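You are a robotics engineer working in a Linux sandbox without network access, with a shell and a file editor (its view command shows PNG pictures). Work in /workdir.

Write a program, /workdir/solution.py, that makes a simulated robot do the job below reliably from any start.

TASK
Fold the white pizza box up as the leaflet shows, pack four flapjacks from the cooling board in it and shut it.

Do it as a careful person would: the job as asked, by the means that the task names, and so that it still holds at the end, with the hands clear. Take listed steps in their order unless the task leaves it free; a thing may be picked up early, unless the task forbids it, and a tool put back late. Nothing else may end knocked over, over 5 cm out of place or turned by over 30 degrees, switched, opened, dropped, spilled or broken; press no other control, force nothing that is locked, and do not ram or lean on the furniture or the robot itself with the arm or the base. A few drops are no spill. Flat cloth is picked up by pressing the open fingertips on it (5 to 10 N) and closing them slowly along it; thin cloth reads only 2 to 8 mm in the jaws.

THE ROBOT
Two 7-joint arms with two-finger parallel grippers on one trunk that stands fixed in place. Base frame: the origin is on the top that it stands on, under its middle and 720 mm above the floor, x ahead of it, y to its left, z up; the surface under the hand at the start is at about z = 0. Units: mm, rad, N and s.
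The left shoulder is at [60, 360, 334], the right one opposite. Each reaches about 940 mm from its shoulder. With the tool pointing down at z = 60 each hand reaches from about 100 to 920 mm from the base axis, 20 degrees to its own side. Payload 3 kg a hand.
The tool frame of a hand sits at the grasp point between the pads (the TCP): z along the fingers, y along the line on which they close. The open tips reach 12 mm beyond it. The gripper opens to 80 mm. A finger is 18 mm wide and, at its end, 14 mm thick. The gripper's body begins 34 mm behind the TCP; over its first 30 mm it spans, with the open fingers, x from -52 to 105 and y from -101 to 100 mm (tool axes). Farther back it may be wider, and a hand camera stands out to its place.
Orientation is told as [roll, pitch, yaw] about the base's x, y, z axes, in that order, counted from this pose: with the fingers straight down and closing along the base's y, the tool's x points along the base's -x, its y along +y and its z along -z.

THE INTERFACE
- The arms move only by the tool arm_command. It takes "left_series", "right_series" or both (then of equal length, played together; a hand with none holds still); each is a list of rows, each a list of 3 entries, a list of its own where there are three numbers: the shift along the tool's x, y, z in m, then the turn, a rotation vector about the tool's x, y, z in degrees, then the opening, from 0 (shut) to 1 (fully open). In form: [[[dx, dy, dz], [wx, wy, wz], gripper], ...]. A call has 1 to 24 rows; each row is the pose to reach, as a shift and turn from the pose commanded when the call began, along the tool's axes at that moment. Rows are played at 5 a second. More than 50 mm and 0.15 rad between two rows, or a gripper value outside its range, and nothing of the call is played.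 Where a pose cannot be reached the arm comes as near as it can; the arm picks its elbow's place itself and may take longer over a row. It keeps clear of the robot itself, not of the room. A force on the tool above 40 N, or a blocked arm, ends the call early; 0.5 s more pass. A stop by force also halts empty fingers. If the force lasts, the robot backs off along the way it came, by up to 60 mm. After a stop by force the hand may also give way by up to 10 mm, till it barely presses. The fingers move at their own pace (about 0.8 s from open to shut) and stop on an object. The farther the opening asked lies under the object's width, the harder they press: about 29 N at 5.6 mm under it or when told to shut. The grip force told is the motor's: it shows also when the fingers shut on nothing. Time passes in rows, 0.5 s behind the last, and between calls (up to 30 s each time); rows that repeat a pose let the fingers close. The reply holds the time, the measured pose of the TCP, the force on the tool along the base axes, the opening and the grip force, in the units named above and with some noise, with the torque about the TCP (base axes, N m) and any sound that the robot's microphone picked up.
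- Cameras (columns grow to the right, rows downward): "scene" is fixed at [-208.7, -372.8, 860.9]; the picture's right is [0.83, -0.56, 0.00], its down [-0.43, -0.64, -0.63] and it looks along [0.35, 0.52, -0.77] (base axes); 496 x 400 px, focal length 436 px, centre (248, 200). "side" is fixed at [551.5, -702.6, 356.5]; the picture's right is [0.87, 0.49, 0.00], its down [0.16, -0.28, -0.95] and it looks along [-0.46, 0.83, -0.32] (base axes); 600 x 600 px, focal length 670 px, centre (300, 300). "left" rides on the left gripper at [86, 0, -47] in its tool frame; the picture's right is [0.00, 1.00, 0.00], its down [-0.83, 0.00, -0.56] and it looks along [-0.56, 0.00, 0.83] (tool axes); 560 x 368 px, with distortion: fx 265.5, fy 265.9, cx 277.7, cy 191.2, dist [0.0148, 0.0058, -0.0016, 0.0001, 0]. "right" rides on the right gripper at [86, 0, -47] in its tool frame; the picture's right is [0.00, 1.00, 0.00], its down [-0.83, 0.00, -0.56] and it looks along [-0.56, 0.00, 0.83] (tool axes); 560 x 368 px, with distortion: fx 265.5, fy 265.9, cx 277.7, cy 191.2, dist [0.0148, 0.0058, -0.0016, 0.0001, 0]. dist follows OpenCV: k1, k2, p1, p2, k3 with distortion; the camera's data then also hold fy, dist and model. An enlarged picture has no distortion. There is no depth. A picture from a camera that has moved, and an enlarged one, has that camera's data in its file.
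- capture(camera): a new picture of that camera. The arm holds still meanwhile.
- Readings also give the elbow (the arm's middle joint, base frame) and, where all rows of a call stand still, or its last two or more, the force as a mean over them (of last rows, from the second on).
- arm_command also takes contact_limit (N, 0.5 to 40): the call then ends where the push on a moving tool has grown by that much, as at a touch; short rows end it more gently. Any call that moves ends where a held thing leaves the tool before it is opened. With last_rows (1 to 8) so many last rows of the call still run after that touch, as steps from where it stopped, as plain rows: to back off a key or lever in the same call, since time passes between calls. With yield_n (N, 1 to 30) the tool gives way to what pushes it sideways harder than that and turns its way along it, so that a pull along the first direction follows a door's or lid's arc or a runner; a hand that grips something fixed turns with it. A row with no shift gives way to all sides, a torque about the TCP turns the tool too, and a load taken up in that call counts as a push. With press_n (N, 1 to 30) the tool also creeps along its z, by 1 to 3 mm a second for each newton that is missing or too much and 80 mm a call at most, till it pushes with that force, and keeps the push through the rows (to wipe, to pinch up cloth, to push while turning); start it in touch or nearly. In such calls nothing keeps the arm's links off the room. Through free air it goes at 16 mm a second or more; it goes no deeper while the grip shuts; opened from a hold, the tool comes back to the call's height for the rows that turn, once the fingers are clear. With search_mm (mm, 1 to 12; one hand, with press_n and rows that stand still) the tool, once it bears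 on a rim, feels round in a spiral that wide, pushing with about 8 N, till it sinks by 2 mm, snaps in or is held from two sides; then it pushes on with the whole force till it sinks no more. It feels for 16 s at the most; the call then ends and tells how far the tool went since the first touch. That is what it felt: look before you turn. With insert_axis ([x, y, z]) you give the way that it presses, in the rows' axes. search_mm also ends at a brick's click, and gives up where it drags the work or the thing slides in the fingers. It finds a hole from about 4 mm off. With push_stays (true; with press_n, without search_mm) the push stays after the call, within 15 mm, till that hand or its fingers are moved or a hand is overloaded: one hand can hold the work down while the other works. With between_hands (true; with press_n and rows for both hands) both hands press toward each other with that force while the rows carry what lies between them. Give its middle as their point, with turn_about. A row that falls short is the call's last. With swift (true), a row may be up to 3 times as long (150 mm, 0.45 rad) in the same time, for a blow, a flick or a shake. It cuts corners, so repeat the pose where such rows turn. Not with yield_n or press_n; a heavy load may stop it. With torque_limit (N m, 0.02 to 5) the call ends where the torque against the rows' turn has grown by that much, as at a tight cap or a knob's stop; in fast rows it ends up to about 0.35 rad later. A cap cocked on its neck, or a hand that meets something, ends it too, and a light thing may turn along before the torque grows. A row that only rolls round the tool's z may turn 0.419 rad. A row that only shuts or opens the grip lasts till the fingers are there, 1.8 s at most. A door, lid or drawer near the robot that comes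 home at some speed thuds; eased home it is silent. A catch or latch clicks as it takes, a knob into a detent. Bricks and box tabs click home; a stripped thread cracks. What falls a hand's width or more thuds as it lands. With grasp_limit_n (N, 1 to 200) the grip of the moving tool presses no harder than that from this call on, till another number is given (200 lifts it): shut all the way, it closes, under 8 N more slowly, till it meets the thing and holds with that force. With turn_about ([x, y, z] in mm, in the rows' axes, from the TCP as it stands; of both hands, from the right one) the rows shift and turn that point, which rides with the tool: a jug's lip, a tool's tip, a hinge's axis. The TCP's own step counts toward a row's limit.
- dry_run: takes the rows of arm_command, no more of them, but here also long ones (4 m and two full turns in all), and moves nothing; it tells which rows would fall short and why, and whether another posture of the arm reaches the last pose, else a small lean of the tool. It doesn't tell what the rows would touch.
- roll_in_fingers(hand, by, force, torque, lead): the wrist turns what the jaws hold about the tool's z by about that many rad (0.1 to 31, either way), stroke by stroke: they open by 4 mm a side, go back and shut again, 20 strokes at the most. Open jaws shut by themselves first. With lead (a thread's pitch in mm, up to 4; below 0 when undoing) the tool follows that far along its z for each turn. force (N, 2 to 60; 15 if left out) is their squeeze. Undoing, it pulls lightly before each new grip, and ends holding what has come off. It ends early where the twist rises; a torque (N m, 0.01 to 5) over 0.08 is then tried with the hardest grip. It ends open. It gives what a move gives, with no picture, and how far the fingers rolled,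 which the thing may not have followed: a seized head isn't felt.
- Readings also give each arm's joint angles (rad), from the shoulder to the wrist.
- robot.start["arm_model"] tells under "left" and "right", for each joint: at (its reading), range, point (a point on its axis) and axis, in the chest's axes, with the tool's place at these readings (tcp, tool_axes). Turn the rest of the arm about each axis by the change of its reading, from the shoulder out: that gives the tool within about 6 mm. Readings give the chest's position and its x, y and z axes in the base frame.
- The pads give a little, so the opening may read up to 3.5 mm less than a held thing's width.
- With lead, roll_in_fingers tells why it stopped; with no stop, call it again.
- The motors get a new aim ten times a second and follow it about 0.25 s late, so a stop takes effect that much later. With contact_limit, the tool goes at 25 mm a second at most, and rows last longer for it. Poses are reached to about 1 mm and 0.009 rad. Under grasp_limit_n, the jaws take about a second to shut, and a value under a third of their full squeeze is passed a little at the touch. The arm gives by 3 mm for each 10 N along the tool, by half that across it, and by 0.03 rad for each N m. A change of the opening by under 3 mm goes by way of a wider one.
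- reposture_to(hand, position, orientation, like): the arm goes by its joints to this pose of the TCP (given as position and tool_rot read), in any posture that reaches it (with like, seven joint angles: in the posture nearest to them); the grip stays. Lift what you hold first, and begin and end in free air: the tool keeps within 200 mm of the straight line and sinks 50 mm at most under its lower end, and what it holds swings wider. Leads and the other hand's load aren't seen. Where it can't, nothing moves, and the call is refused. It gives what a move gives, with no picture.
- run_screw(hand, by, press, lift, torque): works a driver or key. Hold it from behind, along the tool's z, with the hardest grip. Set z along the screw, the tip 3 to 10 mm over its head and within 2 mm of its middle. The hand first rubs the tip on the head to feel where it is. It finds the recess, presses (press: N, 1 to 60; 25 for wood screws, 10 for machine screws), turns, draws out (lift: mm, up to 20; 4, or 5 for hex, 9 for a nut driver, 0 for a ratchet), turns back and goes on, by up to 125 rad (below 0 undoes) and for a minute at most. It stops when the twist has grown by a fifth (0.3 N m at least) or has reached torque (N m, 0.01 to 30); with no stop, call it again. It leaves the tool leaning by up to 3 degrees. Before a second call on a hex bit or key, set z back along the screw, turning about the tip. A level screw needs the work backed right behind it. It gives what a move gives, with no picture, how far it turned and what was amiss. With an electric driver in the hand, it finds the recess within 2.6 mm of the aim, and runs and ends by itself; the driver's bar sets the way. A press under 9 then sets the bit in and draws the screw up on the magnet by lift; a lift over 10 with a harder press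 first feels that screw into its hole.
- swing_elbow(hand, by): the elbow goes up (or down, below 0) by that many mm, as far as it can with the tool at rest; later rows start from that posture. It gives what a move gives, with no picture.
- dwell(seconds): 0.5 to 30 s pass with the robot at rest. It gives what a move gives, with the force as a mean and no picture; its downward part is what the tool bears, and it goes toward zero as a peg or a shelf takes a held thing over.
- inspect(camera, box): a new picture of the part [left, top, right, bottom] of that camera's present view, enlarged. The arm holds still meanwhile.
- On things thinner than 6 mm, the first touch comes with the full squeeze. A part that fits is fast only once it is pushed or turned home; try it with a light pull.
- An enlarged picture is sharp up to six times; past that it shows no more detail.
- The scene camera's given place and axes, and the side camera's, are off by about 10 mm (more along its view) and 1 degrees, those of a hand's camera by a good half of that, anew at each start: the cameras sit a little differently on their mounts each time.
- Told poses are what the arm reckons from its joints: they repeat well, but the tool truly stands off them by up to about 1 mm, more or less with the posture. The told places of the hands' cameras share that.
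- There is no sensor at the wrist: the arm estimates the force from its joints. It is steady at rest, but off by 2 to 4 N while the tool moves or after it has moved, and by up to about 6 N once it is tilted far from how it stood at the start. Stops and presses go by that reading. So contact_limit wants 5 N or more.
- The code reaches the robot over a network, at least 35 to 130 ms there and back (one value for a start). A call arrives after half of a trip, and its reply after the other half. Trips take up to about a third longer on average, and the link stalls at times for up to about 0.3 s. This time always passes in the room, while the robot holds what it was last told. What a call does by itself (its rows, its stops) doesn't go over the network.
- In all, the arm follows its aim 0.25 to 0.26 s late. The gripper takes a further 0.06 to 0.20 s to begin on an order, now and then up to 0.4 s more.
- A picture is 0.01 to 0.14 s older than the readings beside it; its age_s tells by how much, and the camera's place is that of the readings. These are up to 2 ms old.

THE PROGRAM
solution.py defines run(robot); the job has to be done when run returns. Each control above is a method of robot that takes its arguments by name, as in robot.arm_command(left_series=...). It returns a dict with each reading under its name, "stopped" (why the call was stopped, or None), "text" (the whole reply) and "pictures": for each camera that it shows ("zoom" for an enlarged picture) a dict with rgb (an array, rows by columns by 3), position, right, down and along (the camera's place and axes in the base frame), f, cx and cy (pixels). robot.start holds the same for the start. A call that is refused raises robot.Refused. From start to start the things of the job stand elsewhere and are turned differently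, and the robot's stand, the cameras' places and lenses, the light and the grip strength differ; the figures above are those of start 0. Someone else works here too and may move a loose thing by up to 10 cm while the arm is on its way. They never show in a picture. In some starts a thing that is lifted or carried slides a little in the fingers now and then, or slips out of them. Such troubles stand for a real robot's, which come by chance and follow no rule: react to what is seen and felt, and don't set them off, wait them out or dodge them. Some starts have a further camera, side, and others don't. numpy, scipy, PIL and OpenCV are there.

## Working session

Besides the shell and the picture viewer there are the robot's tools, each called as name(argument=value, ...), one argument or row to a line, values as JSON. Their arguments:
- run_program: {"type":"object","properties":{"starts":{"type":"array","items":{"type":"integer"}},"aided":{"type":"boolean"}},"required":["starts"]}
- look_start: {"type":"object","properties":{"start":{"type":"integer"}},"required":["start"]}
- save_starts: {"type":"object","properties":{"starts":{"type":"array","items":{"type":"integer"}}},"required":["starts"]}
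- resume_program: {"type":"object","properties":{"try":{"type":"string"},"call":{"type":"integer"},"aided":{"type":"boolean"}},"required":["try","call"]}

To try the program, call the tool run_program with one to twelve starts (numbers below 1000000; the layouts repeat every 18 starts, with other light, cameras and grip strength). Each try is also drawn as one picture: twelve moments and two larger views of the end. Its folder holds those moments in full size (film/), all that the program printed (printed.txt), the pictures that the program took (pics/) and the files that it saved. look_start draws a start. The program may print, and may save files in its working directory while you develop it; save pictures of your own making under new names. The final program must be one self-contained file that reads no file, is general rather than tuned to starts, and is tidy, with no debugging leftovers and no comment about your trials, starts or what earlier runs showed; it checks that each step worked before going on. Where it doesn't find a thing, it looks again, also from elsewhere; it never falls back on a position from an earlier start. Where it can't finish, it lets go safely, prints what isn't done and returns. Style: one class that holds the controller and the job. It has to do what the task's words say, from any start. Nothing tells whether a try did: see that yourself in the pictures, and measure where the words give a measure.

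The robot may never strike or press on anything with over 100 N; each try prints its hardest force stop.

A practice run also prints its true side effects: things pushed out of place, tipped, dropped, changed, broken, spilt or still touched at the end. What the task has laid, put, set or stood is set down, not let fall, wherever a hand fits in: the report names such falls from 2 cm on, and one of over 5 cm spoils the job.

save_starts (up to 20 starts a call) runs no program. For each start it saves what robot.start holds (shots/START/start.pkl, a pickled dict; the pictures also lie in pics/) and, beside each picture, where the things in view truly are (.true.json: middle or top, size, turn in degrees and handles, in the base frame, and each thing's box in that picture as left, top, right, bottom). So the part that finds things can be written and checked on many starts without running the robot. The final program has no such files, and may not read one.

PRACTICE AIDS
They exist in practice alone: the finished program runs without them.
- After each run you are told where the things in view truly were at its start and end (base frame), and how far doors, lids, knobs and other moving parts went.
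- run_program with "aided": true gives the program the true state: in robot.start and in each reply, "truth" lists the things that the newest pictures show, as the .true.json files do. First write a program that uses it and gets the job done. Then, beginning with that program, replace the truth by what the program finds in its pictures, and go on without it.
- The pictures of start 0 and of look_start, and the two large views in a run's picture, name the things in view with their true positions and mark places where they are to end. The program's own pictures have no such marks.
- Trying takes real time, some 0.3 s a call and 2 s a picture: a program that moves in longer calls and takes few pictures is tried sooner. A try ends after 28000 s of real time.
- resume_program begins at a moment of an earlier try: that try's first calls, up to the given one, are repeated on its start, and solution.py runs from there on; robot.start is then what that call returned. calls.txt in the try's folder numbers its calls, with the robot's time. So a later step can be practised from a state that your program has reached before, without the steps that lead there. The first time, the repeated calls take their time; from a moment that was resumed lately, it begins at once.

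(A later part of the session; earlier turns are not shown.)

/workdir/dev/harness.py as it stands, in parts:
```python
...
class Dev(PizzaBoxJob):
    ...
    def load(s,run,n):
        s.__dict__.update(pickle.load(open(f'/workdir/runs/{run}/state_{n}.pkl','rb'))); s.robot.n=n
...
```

View /tmp/a.png

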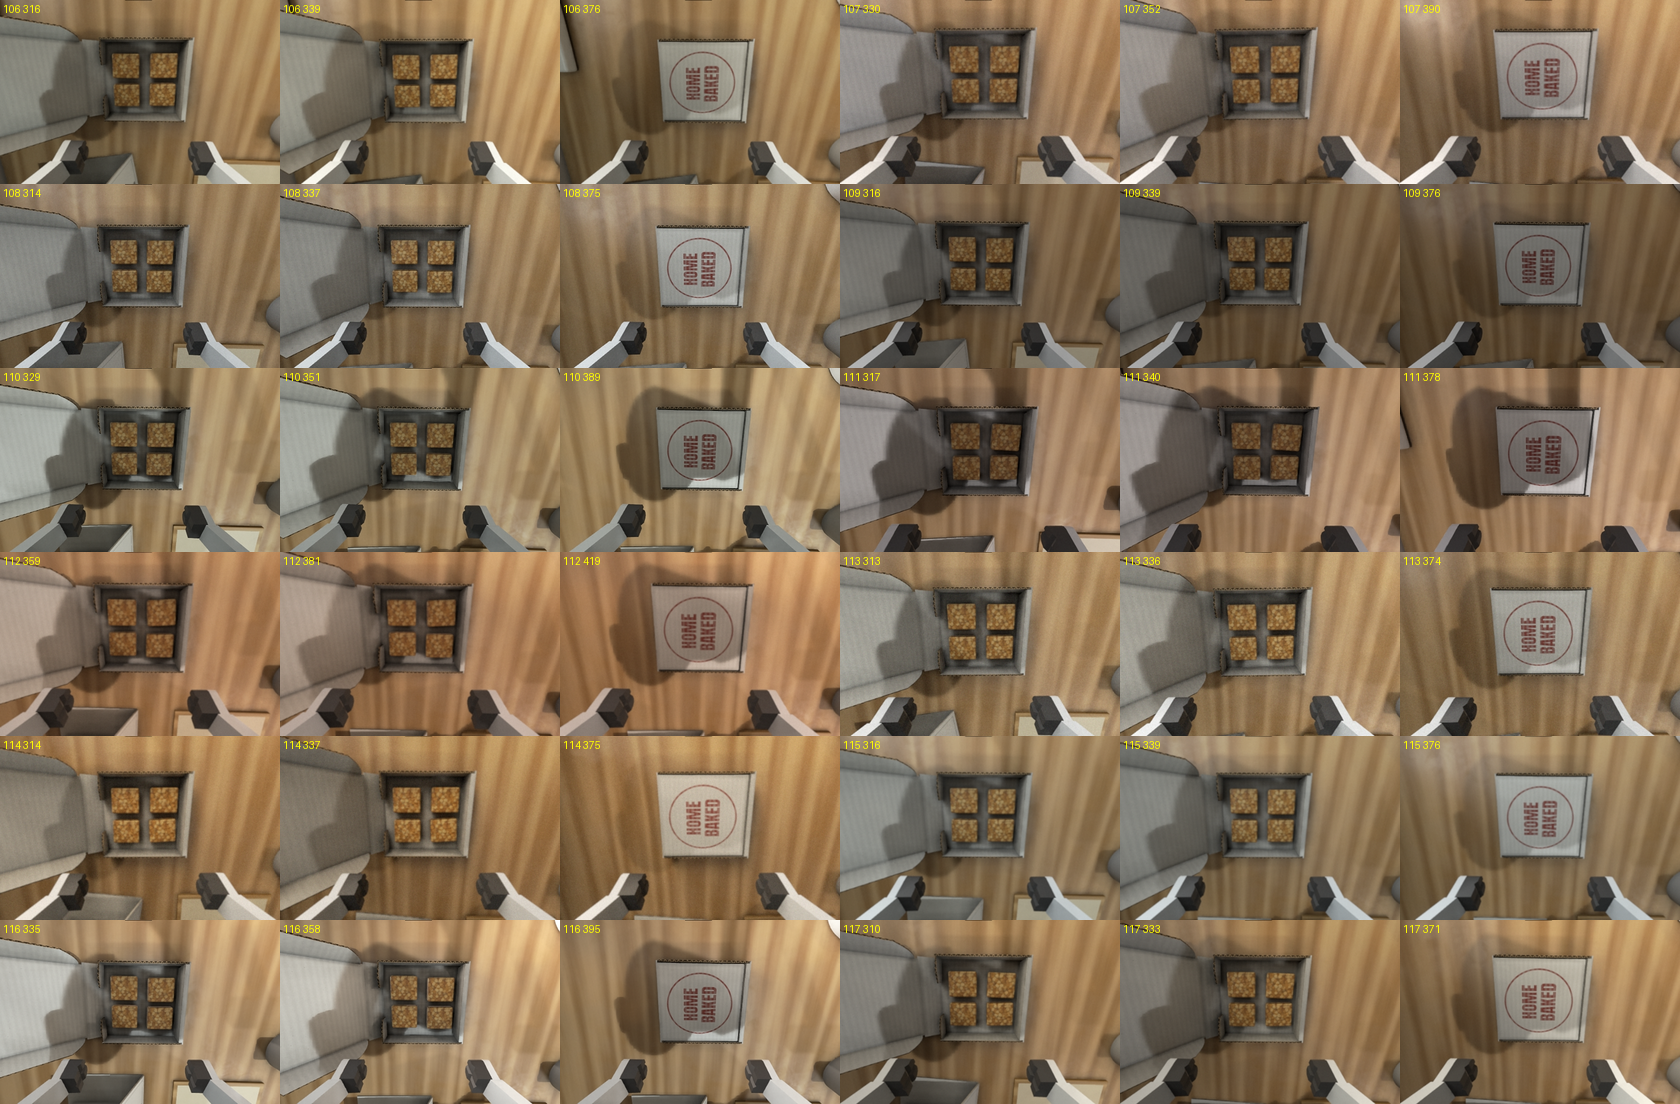

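run_program(
  starts=[118,119,120,121,122,123],
)

```text
start 118: the program ran to its end; ended at 741 s after 357 calls; force stops 0; side effects: none; picture: runs/103_start118/film.png
truly, at the start (base frame, mm): white pizza box middle [159.0, -128.0, 2.0], turned -92.0 degrees; flapjack middle [98.0, 134.0, 19.0], turned -87.0 degrees; white pizza box inside top [160.0, -128.0, 3.0], turned -92.0 degrees; flapjack middle [202.0, 134.0, 19.0], turned -83.0 degrees; flapjack middle [202.0, 226.0, 19.0], turned -91.0 degrees; flapjack middle [98.0, 226.0, 19.0], turned -84.0 degrees; leaflet middle [459.0, 318.0, 133.0], turned -96.0 degrees; white pizza box left lid wing middle [360.0, -47.0, 2.0], turned to 0.0 degrees (shut 90.0, open 0.0); white pizza box lid flap middle [446.0, -136.0, 2.0], turned to 0.0 degrees (shut 90.0, open 0.0); white pizza box lid middle [355.0, -133.0, 2.0], turned to 0.0 degrees (shut 90.0, open 0.0); white pizza box left back ear middle [261.0, -36.0, 2.0], turned to 0.0 degrees (shut 90.0, open 0.0)
truly, at the end (base frame, mm): white pizza box middle [349.0, -171.0, 2.0], turned -92.0 degrees; flapjack middle [309.0, -203.0, 14.0], turned -87.0 degrees; white pizza box inside top [350.0, -171.0, 3.0], turned -92.0 degrees; flapjack middle [312.0, -139.0, 14.0], turned -91.0 degrees; flapjack middle [383.0, -202.0, 14.0], turned -92.0 degrees; flapjack middle [385.0, -142.0, 14.0], turned -92.0 degrees; white pizza box lid middle [354.0, -171.0, 38.0], turned to 91.3 degrees (shut 90.0, open 0.0); white pizza box left lid wing middle [353.0, -98.0, 24.0], turned to 86.8 degrees (shut 90.0, open 0.0); white pizza box wall top middle [270.0, -169.0, 40.0], turned to 84.2 degrees (shut 90.0, open 0.0); white pizza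 box left side middle [351.0, -94.0, 21.0], turned to 89.0 degrees (shut 90.0, open 0.0); white pizza box left back ear middle [428.0, -118.0, 21.0], turned to 89.9 degrees (shut 90.0, open 0.0); white pizza box back wall middle [430.0, -173.0, 21.0], turned to 89.8 degrees (shut 90.0, open 0.0); white pizza box lid flap middle [277.0, -169.0, 22.0], turned to 88.8 degrees (shut 90.0, open 0.0); white pizza box inner wall middle [274.0, -169.0, 22.0], turned to 94.7 degrees (shut 90.0, open 0.0); white pizza box right lid wing middle [349.0, -244.0, 24.0], turned to 87.0 degrees (shut 90.0, open 0.0); white pizza box left front ear middle [272.0, -115.0, 21.0], turned to 89.5 degrees (shut 90.0, open 0.0)
truly, parts that move: white pizza box left lid wing turns from 90 (shut) to 0 (open) degrees: 0 at the start, 0 to 96.8 on the way, 86.8 at the end; white pizza box lid flap turns from 90 (shut) to 0 (open) degrees: 0 at the start, 0 to 104.9 on the way, 88.8 at the end; white pizza box lid turns from 90 (shut) to 0 (open) degrees: 0 at the start, -0.5 to 91.3 on the way, 91.3 at the end; white pizza box left back ear turns from 90 (shut) to 0 (open) degrees: 0 at the start, -36.4 to 152.4 on the way, 89.9 at the end; white pizza box back wall turns from 90 (shut) to 0 (open) degrees: -0 at the start, -0.7 to 90.7 on the way, 89.8 at the end; white pizza box right lid wing turns from 90 (shut) to 0 (open) degrees: 0 at the start, -0.4 to 95.3 on the way, 87 at the end; white pizza box right back ear turns from 90 (shut) to 0 (open) degrees: 0 at the start, -47 to 149.4 on the way, 89.5 at the end; white pizza box left side turns from 90 (shut) to 0 (open) degrees: 0 at the start, -0.1 to 148.2 on the way, 89 at the end
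pack flapjack 2: the flapjack is no longer where it was seen
pack flapjack 2: the flapjack didn't come along: stopped in row 8 (right hand): the held thing left the tool; the commanded pose is now the measured one

start 119: the program ran to its end; ended at 706 s after 331 calls; force stops 0; side effects: none; picture: runs/103_start119/film.png
truly, at the start (base frame, mm): white pizza box middle [201.0, -111.0, 2.0], turned -90.0 degrees; flapjack middle [202.0, 226.0, 19.0], turned -91.0 degrees; white pizza box inside top [203.0, -111.0, 3.0], turned -90.0 degrees; flapjack middle [98.0, 226.0, 19.0], turned -84.0 degrees; flapjack middle [202.0, 134.0, 19.0], turned -83.0 degrees; flapjack middle [98.0, 134.0, 19.0], turned -87.0 degrees; leaflet middle [453.0, 307.0, 133.0], turned -91.0 degrees; white pizza box lid flap middle [488.0, -109.0, 2.0], turned to 0.0 degrees (shut 90.0, open 0.0); white pizza box left lid wing middle [399.0, -24.0, 2.0], turned to 0.0 degrees (shut 90.0, open 0.0); white pizza box lid middle [397.0, -110.0, 2.0], turned to 0.0 degrees (shut 90.0, open 0.0); white pizza box right lid wing middle [401.0, -196.0, 2.0], turned to 0.0 degrees (shut 90.0, open 0.0)
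truly, at the end (base frame, mm): white pizza box middle [351.0, -171.0, 2.0], turned -91.0 degrees; flapjack middle [313.0, -202.0, 14.0], turned -89.0 degrees; white pizza box inside top [353.0, -171.0, 3.0], turned -91.0 degrees; flapjack middle [315.0, -142.0, 14.0], turned -91.0 degrees; flapjack middle [387.0, -203.0, 14.0], turned -91.0 degrees; flapjack middle [388.0, -143.0, 14.0], turned -92.0 degrees; white pizza box lid middle [356.0, -172.0, 38.0], turned to 91.2 degrees (shut 90.0, open 0.0); white pizza box left lid wing middle [355.0, -99.0, 24.0], turned to 86.8 degrees (shut 90.0, open 0.0); white pizza box wall top middle [272.0, -170.0, 40.0], turned to 84.7 degrees (shut 90.0, open 0.0); white pizza box left side middle [353.0, -95.0, 21.0], turned to 88.9 degrees (shut 90.0, open 0.0); white pizza box left back ear middle [431.0, -118.0, 21.0], turned to 89.5 degrees (shut 90.0, open 0.0); white pizza box back wall middle [433.0, -173.0, 21.0], turned to 89.8 degrees (shut 90.0, open 0.0); white pizza box lid flap middle [280.0, -170.0, 22.0], turned to 89.0 degrees (shut 90.0, open 0.0); white pizza box inner wall middle [276.0, -170.0, 21.0], turned to 94.2 degrees (shut 90.0, open 0.0); white pizza box right lid wing middle [352.0, -244.0, 24.0], turned to 87.0 degrees (shut 90.0, open 0.0); white pizza box left front ear middle [274.0, -116.0, 21.0], turned to 89.5 degrees (shut 90.0, open 0.0)
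truly, parts that move: white pizza box lid flap turns from 90 (shut) to 0 (open) degrees: 0 at the start, 0 to 105.2 on the way, 89 at the end; white pizza box left lid wing turns from 90 (shut) to 0 (open) degrees: 0 at the start, -0.2 to 96.9 on the way, 86.8 at the end; white pizza box lid turns from 90 (shut) to 0 (open) degrees: 0 at the start, -0.5 to 91.2 on the way, 91.2 at the end; white pizza box right lid wing turns from 90 (shut) to 0 (open) degrees: 0 at the start, -0.4 to 96 on the way, 87 at the end; white pizza box back wall turns from 90 (shut) to 0 (open) degrees: -0 at the start, -0.8 to 90.7 on the way, 89.8 at the end; white pizza box left back ear turns from 90 (shut) to 0 (open) degrees: 0 at the start, -36.5 to 152.6 on the way, 89.5 at the end; white pizza box right back ear turns from 90 (shut) to 0 (open) degrees: 0 at the start, -51.5 to 149.8 on the way, 89.5 at the end; white pizza box left side turns from 90 (shut) to 0 (open) degrees: 0 at the start, -0.1 to 148.2 on the way, 88.9 at the end

start 120: the program ran to its end; ended at 695 s after 326 calls; force stops 0; side effects: none; picture: runs/103_start120/film.png
truly, at the start (base frame, mm): white pizza box middle [166.0, -126.0, 2.0], turned -92.0 degrees; flapjack middle [202.0, 134.0, 19.0], turned -83.0 degrees; white pizza box inside top [168.0, -126.0, 3.0], turned -92.0 degrees; flapjack middle [98.0, 134.0, 19.0], turned -87.0 degrees; flapjack middle [202.0, 226.0, 19.0], turned -91.0 degrees; flapjack middle [98.0, 226.0, 19.0], turned -84.0 degrees; light switch middle [739.0, 550.0, 430.0], turned to 8.0 degrees (shut -8.0, open 8.0); leaflet middle [460.0, 295.0, 133.0], turned -98.0 degrees; white pizza box lid flap middle [454.0, -134.0, 2.0], turned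 to 0.0 degrees (shut 90.0, open 0.0); white pizza box left lid wing middle [368.0, -46.0, 2.0], turned to 0.0 degrees (shut 90.0, open 0.0); white pizza box lid middle [363.0, -132.0, 2.0], turned to 0.0 degrees (shut 90.0, open 0.0); white pizza box left back ear middle [269.0, -34.0, 2.0], turned to 0.0 degrees (shut 90.0, open 0.0); white pizza box right lid wing middle [363.0, -218.0, 2.0], turned to 0.0 degrees (shut 90.0, open 0.0); white pizza box back wall middle [267.0, -129.0, 2.0], turned to -0.0 degrees (shut 90.0, open 0.0); white pizza box right back ear middle [264.0, -224.0, 2.0], turned to 0.0 degrees (shut 90.0, open 0.0)
truly, at the end (base frame, mm): white pizza box middle [351.0, -173.0, 2.0], turned -92.0 degrees; flapjack middle [314.0, -201.0, 14.0], turned -92.0 degrees; white pizza box inside top [353.0, -173.0, 3.0], turned -92.0 degrees; flapjack middle [316.0, -143.0, 14.0], turned -92.0 degrees; flapjack middle [387.0, -205.0, 14.0], turned -93.0 degrees; flapjack middle [389.0, -147.0, 14.0], turned -93.0 degrees; white pizza box lid middle [356.0, -173.0, 39.0], turned to 90.9 degrees (shut 90.0, open 0.0); white pizza box left lid wing middle [357.0, -100.0, 24.0], turned to 86.8 degrees (shut 90.0, open 0.0); white pizza box wall top middle [273.0, -170.0, 40.0], turned to 82.5 degrees (shut 90.0, open 0.0); white pizza box left side middle [355.0, -96.0, 21.0], turned to 88.9 degrees (shut 90.0, open 0.0); white pizza box left back ear middle [432.0, -121.0, 21.0], turned to 89.5 degrees (shut 90.0, open 0.0); white pizza box back wall middle [433.0, -176.0, 21.0], turned to 89.8 degrees (shut 90.0, open 0.0); white pizza box lid flap middle [280.0, -170.0, 23.0], turned to 89.2 degrees (shut 90.0, open 0.0); white pizza box inner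 wall middle [277.0, -170.0, 22.0], turned to 96.3 degrees (shut 90.0, open 0.0); white pizza box right lid wing middle [351.0, -246.0, 24.0], turned to 87.0 degrees (shut 90.0, open 0.0); white pizza box left front ear middle [275.0, -116.0, 21.0], turned to 89.5 degrees (shut 90.0, open 0.0)
truly, parts that move: light switch turns from -8 (shut) to 8 (open) degrees: 8 at the start, 8 to 8 on the way, 8 at the end; white pizza box lid flap turns from 90 (shut) to 0 (open) degrees: 0 at the start, 0 to 105.4 on the way, 89.2 at the end; white pizza box left lid wing turns from 90 (shut) to 0 (open) degrees: 0 at the start, -0.1 to 96.6 on the way, 86.8 at the end; white pizza box lid turns from 90 (shut) to 0 (open) degrees: 0 at the start, -0.5 to 90.9 on the way, 90.9 at the end; white pizza box left back ear turns from 90 (shut) to 0 (open) degrees: 0 at the start, -36.3 to 151.6 on the way, 89.5 at the end; white pizza box right lid wing turns from 90 (shut) to 0 (open) degrees: 0 at the start, 0 to 96.2 on the way, 87 at the end; white pizza box back wall turns from 90 (shut) to 0 (open) degrees: -0 at the start, -0.6 to 90.7 on the way, 89.8 at the end; white pizza box right back ear turns from 90 (shut) to 0 (open) degrees: 0 at the start, -47.7 to 148.4 on the way, 89.5 at the end

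start 121: the program ran to its end; ended at 742 s after 339 calls; force stops 0; side effects: none; picture: runs/103_start121/film.png
truly, at the start (base frame, mm): white pizza box middle [158.0, -113.0, 2.0], turned -88.0 degrees; flapjack middle [202.0, 134.0, 19.0], turned -83.0 degrees; white pizza box inside top [160.0, -113.0, 3.0], turned -88.0 degrees; flapjack middle [98.0, 134.0, 19.0], turned -87.0 degrees; flapjack middle [98.0, 226.0, 19.0], turned -84.0 degrees; flapjack middle [202.0, 226.0, 19.0], turned -91.0 degrees; leaflet middle [458.0, 313.0, 133.0], turned -95.0 degrees; white pizza box lid flap middle [445.0, -105.0, 2.0], turned to 0.0 degrees (shut 90.0, open 0.0); light switch middle [739.0, 550.0, 430.0], turned to 8.0 degrees (shut -8.0, open 8.0); white pizza box left lid wing middle [354.0, -21.0, 2.0], turned to 0.0 degrees (shut 90.0, open 0.0); white pizza box lid middle [354.0, -108.0, 2.0], turned to 0.0 degrees (shut 90.0, open 0.0); white pizza box left back ear middle [255.0, -15.0, 2.0], turned to 0.0 degrees (shut 90.0, open 0.0); white pizza box right lid wing middle [359.0, -194.0, 2.0], turned to 0.0 degrees (shut 90.0, open 0.0); white pizza box back wall middle [259.0, -110.0, 2.0], turned to -0.0 degrees (shut 90.0, open 0.0)
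truly, at the end (base frame, mm): white pizza box middle [349.0, -172.0, 2.0], turned -92.0 degrees; white pizza box inside top [351.0, -172.0, 3.0], turned -92.0 degrees; flapjack middle [313.0, -141.0, 14.0], turned -92.0 degrees; flapjack middle [386.0, -143.0, 14.0], turned -92.0 degrees; white pizza box lid middle [354.0, -172.0, 39.0], turned to 91.0 degrees (shut 90.0, open 0.0); white pizza box left lid wing middle [354.0, -99.0, 24.0], turned to 86.8 degrees (shut 90.0, open 0.0); white pizza box wall top middle [271.0, -169.0, 40.0], turned to 83.8 degrees (shut 90.0, open 0.0); white pizza box left side middle [352.0, -95.0, 21.0], turned to 88.9 degrees (shut 90.0, open 0.0); white pizza box left back ear middle [429.0, -119.0, 21.0], turned to 90.0 degrees (shut 90.0, open 0.0); white pizza box back wall middle [431.0, -174.0, 21.0], turned to 89.6 degrees (shut 90.0, open 0.0); white pizza box lid flap middle [278.0, -169.0, 23.0], turned to 89.1 degrees (shut 90.0, open 0.0); white pizza box inner wall middle [274.0, -169.0, 22.0], turned to 95.1 degrees (shut 90.0, open 0.0); white pizza box right lid wing middle [349.0, -244.0, 24.0], turned to 87.0 degrees (shut 90.0, open 0.0); white pizza box left front ear middle [273.0, -115.0, 21.0], turned to 89.5 degrees (shut 90.0, open 0.0); white pizza box front wall middle [267.0, -169.0, 21.0], turned to 89.2 degrees (shut 90.0, open 0.0); white pizza box right side middle [346.0, -248.0, 21.0], turned to 89.8 degrees (shut 90.0, open 0.0)
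truly, parts that move: white pizza box lid flap turns from 90 (shut) to 0 (open) degrees: 0 at the start, 0 to 105.1 on the way, 89.1 at the end; light switch turns from -8 (shut) to 8 (open) degrees: 8 at the start, 8 to 8 on the way, 8 at the end; white pizza box left lid wing turns from 90 (shut) to 0 (open) degrees: 0 at the start, -0.2 to 96.7 on the way, 86.8 at the end; white pizza box lid turns from 90 (shut) to 0 (open) degrees: 0 at the start, -0.5 to 91 on the way, 91 at the end; white pizza box left back ear turns from 90 (shut) to 0 (open) degrees: 0 at the start, -29.9 to 153 on the way, 90 at the end; white pizza box right lid wing turns from 90 (shut) to 0 (open) degrees: 0 at the start, -0.4 to 96 on the way, 87 at the end; white pizza box back wall turns from 90 (shut) to 0 (open) degrees: -0 at the start, -0.6 to 90.7 on the way, 89.6 at the end; white pizza box right back ear turns from 90 (shut) to 0 (open) degrees: 0 at the start, -49.7 to 147.6 on the way, 89.5 at the end
pack flapjack 4: the flapjack is no longer where it was seen

start 122: the program ran to its end; ended at 704 s after 324 calls; force stops 0; side effects: none; picture: runs/103_start122/film.png
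truly, at the start (base frame, mm): white pizza box middle [148.0, -130.0, 2.0], turned -84.0 degrees; flapjack middle [98.0, 226.0, 19.0], turned -84.0 degrees; white pizza box inside top [150.0, -129.0, 3.0], turned -84.0 degrees; flapjack middle [202.0, 134.0, 19.0], turned -83.0 degrees; flapjack middle [98.0, 134.0, 19.0], turned -87.0 degrees; flapjack middle [202.0, 226.0, 19.0], turned -91.0 degrees; leaflet middle [466.0, 284.0, 133.0], turned -88.0 degrees; white pizza box lid flap middle [434.0, -99.0, 2.0], turned to 0.0 degrees (shut 90.0, open 0.0); white pizza box lid middle [343.0, -108.0, 2.0], turned to 0.0 degrees (shut 90.0, open 0.0); white pizza box right lid wing middle [355.0, -194.0, 2.0], turned to 0.0 degrees (shut 90.0, open 0.0); white pizza box left lid wing middle [337.0, -22.0, 2.0], turned to 0.0 degrees (shut 90.0, open 0.0); white pizza box back wall middle [248.0, -119.0, 2.0], turned to -0.0 degrees (shut 90.0, open 0.0); white pizza box right back ear middle [258.0, -214.0, 2.0], turned to 0.0 degrees (shut 90.0, open 0.0); white pizza box left back ear middle [237.0, -24.0, 2.0], turned to 0.0 degrees (shut 90.0, open 0.0)
truly, at the end (base frame, mm): white pizza box middle [349.0, -170.0, 2.0], turned -91.0 degrees; flapjack middle [312.0, -198.0, 14.0], turned -91.0 degrees; white pizza box inside top [351.0, -170.0, 3.0], turned -91.0 degrees; flapjack middle [312.0, -142.0, 14.0], turned -91.0 degrees; flapjack middle [385.0, -201.0, 14.0], turned -91.0 degrees; flapjack middle [386.0, -142.0, 14.0], turned -92.0 degrees; white pizza box lid middle [354.0, -171.0, 38.0], turned to 91.1 degrees (shut 90.0, open 0.0); white pizza box left lid wing middle [353.0, -98.0, 24.0], turned to 86.8 degrees (shut 90.0, open 0.0);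 white pizza box wall top middle [271.0, -169.0, 40.0], turned to 83.2 degrees (shut 90.0, open 0.0); white pizza box left side middle [351.0, -94.0, 21.0], turned to 88.9 degrees (shut 90.0, open 0.0); white pizza box left back ear middle [429.0, -117.0, 21.0], turned to 89.5 degrees (shut 90.0, open 0.0); white pizza box back wall middle [431.0, -172.0, 21.0], turned to 90.0 degrees (shut 90.0, open 0.0); white pizza box lid flap middle [278.0, -169.0, 22.0], turned to 89.1 degrees (shut 90.0, open 0.0); white pizza box inner wall middle [274.0, -169.0, 22.0], turned to 95.7 degrees (shut 90.0, open 0.0); white pizza box right lid wing middle [350.0, -243.0, 24.0], turned to 87.0 degrees (shut 90.0, open 0.0); white pizza box left front ear middle [272.0, -115.0, 21.0], turned to 89.5 degrees (shut 90.0, open 0.0)
truly, parts that move: white pizza box lid flap turns from 90 (shut) to 0 (open) degrees: 0 at the start, -3.3 to 105 on the way, 89.1 at the end; white pizza box lid turns from 90 (shut) to 0 (open) degrees: 0 at the start, -0.5 to 91.1 on the way, 91.1 at the end; white pizza box right lid wing turns from 90 (shut) to 0 (open) degrees: 0 at the start, -0.3 to 95.3 on the way, 87 at the end; white pizza box left lid wing turns from 90 (shut) to 0 (open) degrees: 0 at the start, 0 to 96.6 on the way, 86.8 at the end; white pizza box back wall turns from 90 (shut) to 0 (open) degrees: -0 at the start, -0.8 to 90.7 on the way, 90 at the end; white pizza box right back ear turns from 90 (shut) to 0 (open) degrees: 0 at the start, -52.2 to 148.3 on the way, 89.5 at the end; white pizza box left back ear turns from 90 (shut) to 0 (open) degrees: 0 at the start, -29 to 152.9 on the way, 89.5 at the end; white pizza box left side turns from 90 (shut) to 0 (open) degrees: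 0 at the start, 0 to 146.6 on the way, 88.9 at the end

start 123: the program ran to its end; ended at 717 s after 333 calls; force stops 0; side effects: none; picture: runs/103_start123/film.png
truly, at the start (base frame, mm): white pizza box middle [169.0, -132.0, 2.0], turned -86.0 degrees; flapjack middle [202.0, 226.0, 19.0], turned -91.0 degrees; white pizza box inside top [171.0, -132.0, 3.0], turned -86.0 degrees; flapjack middle [98.0, 135.0, 19.0], turned -87.0 degrees; flapjack middle [202.0, 134.0, 19.0], turned -83.0 degrees; flapjack middle [98.0, 227.0, 19.0], turned -84.0 degrees; white pizza box lid flap middle [456.0, -114.0, 2.0], turned to 0.0 degrees (shut 90.0, open 0.0); white pizza box left lid wing middle [362.0, -34.0, 2.0], turned to 0.0 degrees (shut 90.0, open 0.0); leaflet middle [434.0, 290.0, 133.0], turned -89.0 degrees; white pizza box lid middle [365.0, -120.0, 2.0], turned to 0.0 degrees (shut 90.0, open 0.0); white pizza box left back ear middle [263.0, -31.0, 2.0], turned to 0.0 degrees (shut 90.0, open 0.0); white pizza box right lid wing middle [373.0, -206.0, 2.0], turned to 0.0 degrees (shut 90.0, open 0.0); white pizza box back wall middle [269.0, -126.0, 2.0], turned to -0.0 degrees (shut 90.0, open 0.0); white pizza box right back ear middle [274.0, -221.0, 2.0], turned to 0.0 degrees (shut 90.0, open 0.0)
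truly, at the end (base frame, mm): white pizza box middle [347.0, -170.0, 2.0], turned -91.0 degrees; flapjack middle [309.0, -202.0, 14.0], turned -87.0 degrees; white pizza box inside top [349.0, -170.0, 3.0], turned -91.0 degrees; flapjack middle [309.0, -142.0, 14.0], turned -90.0 degrees; flapjack middle [383.0, -201.0, 14.0], turned -91.0 degrees; flapjack middle [384.0, -142.0, 14.0], turned -91.0 degrees; white pizza box lid middle [353.0, -170.0, 38.0], turned to 91.5 degrees (shut 90.0, open 0.0); white pizza box left lid wing middle [351.0, -97.0, 24.0], turned to 86.9 degrees (shut 90.0, open 0.0); white pizza box wall top middle [269.0, -169.0, 40.0], turned to 84.6 degrees (shut 90.0, open 0.0); white pizza box left side middle [348.0, -93.0, 21.0], turned to 89.3 degrees (shut 90.0, open 0.0); white pizza box left back ear middle [426.0, -116.0, 21.0], turned to 90.1 degrees (shut 90.0, open 0.0); white pizza box back wall middle [429.0, -171.0, 21.0], turned to 89.7 degrees (shut 90.0, open 0.0); white pizza box lid flap middle [276.0, -169.0, 22.0], turned to 88.6 degrees (shut 90.0, open 0.0); white pizza box inner wall middle [273.0, -169.0, 21.0], turned to 94.3 degrees (shut 90.0, open 0.0); white pizza box right lid wing middle [349.0, -243.0, 24.0], turned to 87.0 degrees (shut 90.0, open 0.0); white pizza box left front ear middle [270.0, -116.0, 21.0], turned to 89.5 degrees (shut 90.0, open 0.0)
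truly, parts that move: white pizza box lid flap turns from 90 (shut) to 0 (open) degrees: 0 at the start, -1.5 to 105.2 on the way, 88.6 at the end; white pizza box left lid wing turns from 90 (shut) to 0 (open) degrees: 0 at the start, -0.5 to 97.1 on the way, 86.9 at the end; white pizza box lid turns from 90 (shut) to 0 (open) degrees: 0 at the start, -0.5 to 91.5 on the way, 91.5 at the end; white pizza box left back ear turns from 90 (shut) to 0 (open) degrees: 0 at the start, -39.9 to 153.2 on the way, 90.1 at the end; white pizza box right lid wing turns from 90 (shut) to 0 (open) degrees: 0 at the start, 0 to 96.2 on the way, 87 at the end; white pizza box back wall turns from 90 (shut) to 0 (open) degrees: -0 at the start, -0.5 to 90.7 on the way, 89.7 at the end; white pizza box right back ear turns from 90 (shut) to 0 (open) degrees: 0 at the start, -53.2 to 149.5 on the way, 89.5 at the end; white pizza box left side turns from 90 (shut) to 0 (open) degrees: 0 at the start, 0 to 149.1 on the way, 89.3 at the end
```

```bash
cd /workdir; grep -nE "open\(|pickle|truth|print\(|\.save|imwrite|imread|TODO|sleep" solution.py; grep -nE "^class |^def run|^import|^from" solution.py; grep -nE "^\s*#" solution.py | grep -v -- "----" | cut -c1-150; python3 -m pyflakes solution.py 2>&1 | head
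```

```text
1405:                print(f"{what}: {trouble}")
1413:                print("Not done:", "; ".join(step[0] for step in steps[index:]))
6:import re
7:from contextlib import suppress
8:from itertools import product
10:import cv2
11:import numpy as np
12:from scipy.ndimage import correlate1d, map_coordinates
13:from scipy.optimize import least_squares
14:from scipy.spatial.transform import Rotation
53:class Trouble(Exception):
322:class PizzaBoxJob:
1417:def run(robot):
19:# A fingertip: half its width, its thickness, and its reach beyond the TCP.
22:# The card.
32:# Angles of the back wall and the lid: as they spring back, while the wings are folded, and for packing.
38:# A flapjack, the cooling board's height, how high above its foot a flapjack is gripped, and where each one goes.
45:# In the base frame: where the box is folded, packed and shut, and where the left hand waits and parks.
103:# The left half of each panel: what it hangs on, a point and the axis of its crease, and its outline when flat.
133:    # The angles of an open lid are known only roughly, so its outline isn't relied on.
412:                # Card that parts from one finger while it is being folded is no reason to stop.
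537:            # Close to its own shoulder, the arm has no room to rise.
687:        # An ear that springs back far wedges the wall that comes up behind it, so its crease gets time to set.
767:            # The tabs have wedged on the floor; eased, the wall top springs up and frees them.
1141:            # The flap has come down on top of the front wall.
1312:        # At the back, the fingers have most room between the ears; in front, only short of the place.
python3.13: No module named pyflakes
```

```bash
cd /workdir/runs; python3 - <<'E'
import glob, json
from PIL import Image, ImageDraw
W,H=280,184
M=Image.new('RGB',(W*6,H*6))
def put(g,c,r):
    im=Image.open(g).convert('RGB').resize((W,H),Image.LANCZOS)
    ImageDraw.Draw(im).text((3,3),f"{g[9:12]} {g.split('/')[-1][:3]}",fill=(255,255,0)); M.paste(im,(c*W,r*H))
for i,s in enumerate(range(118,124)):
    f=sorted(glob.glob(f'103_start{s}/pics/*_right.png'))
    for k,g in enumerate((f[-5],f[-3],f[-1])): put(g,i%2*3+k,i//2)
for r,d in enumerate(('102_start112','102_start116','103_start118')):
    f=[g for g in sorted(glob.glob(d+'/pics/*_right.png'))[1:] if (lambda p:abs(p[0]-200)<12 and 220<p[2]<255)(json.load(open(g[:-3]+'json'))['position'])]
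    for c,g in enumerate(f[:6]): put(g,c,3+r)
M.save('/tmp/a.png')
E
cmp ../solution.py 103_start123/solution.py && echo same
```

```text
same
```

View /tmp/a.png

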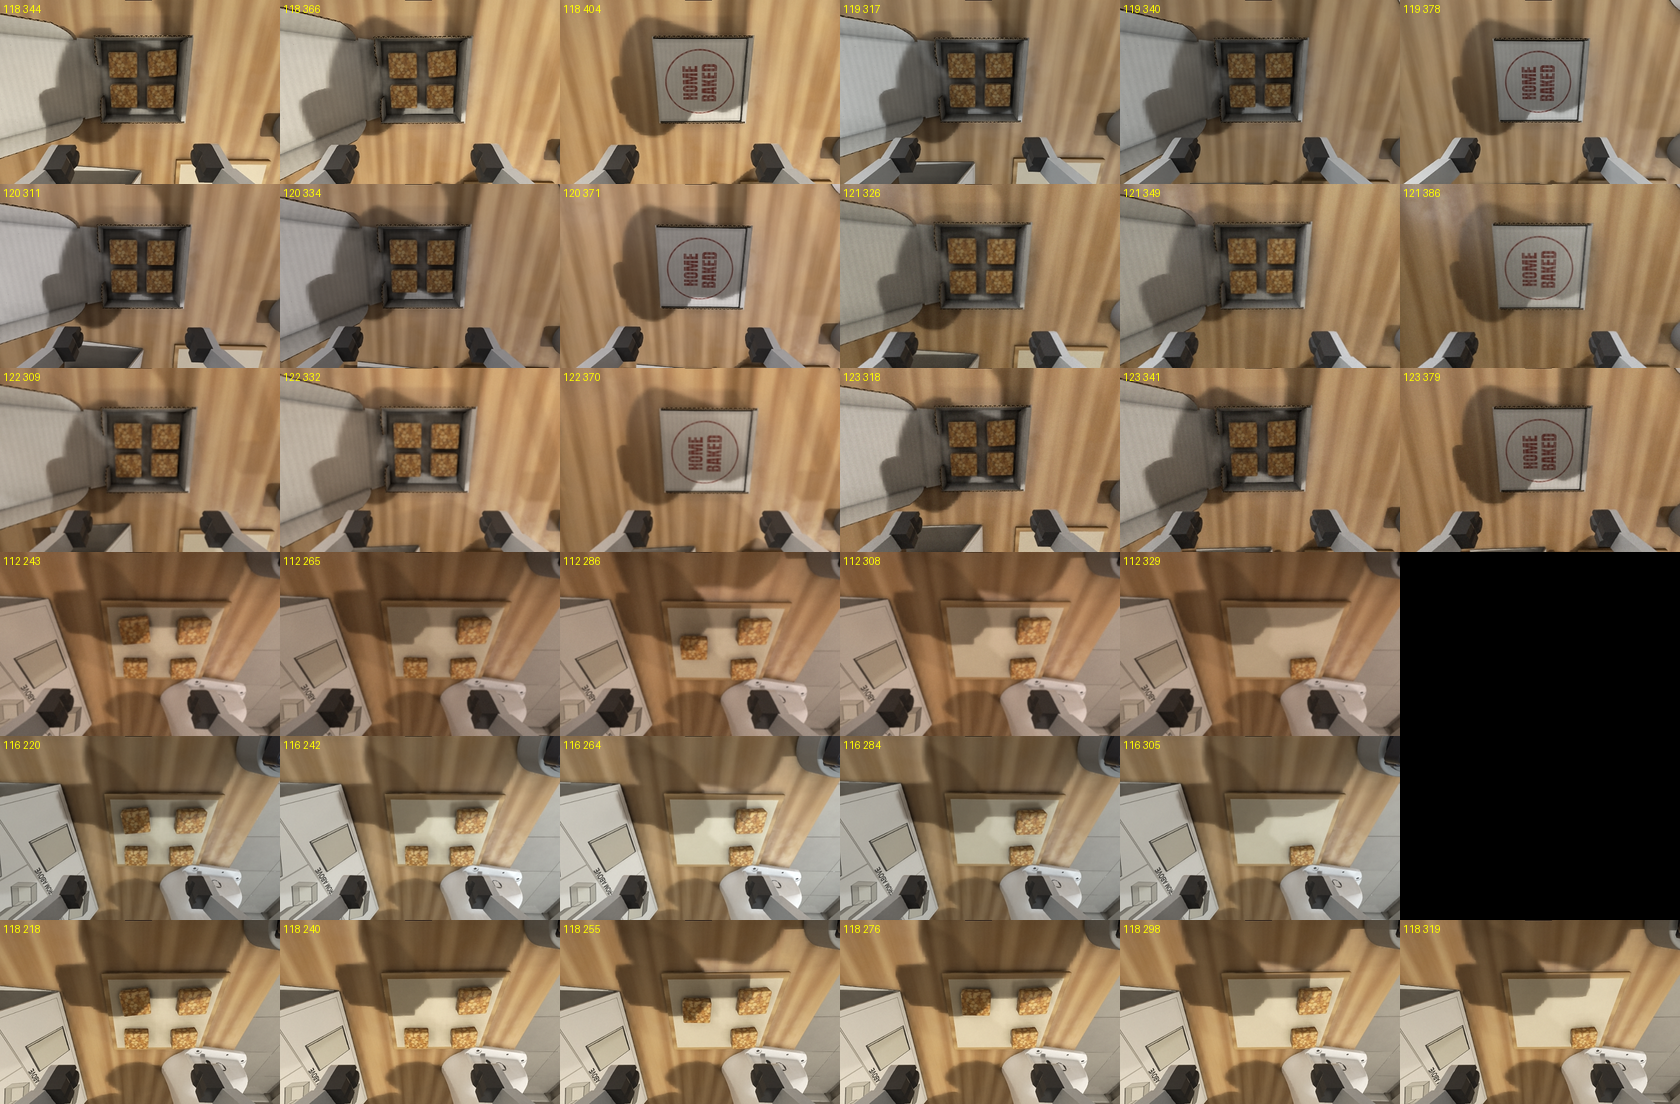

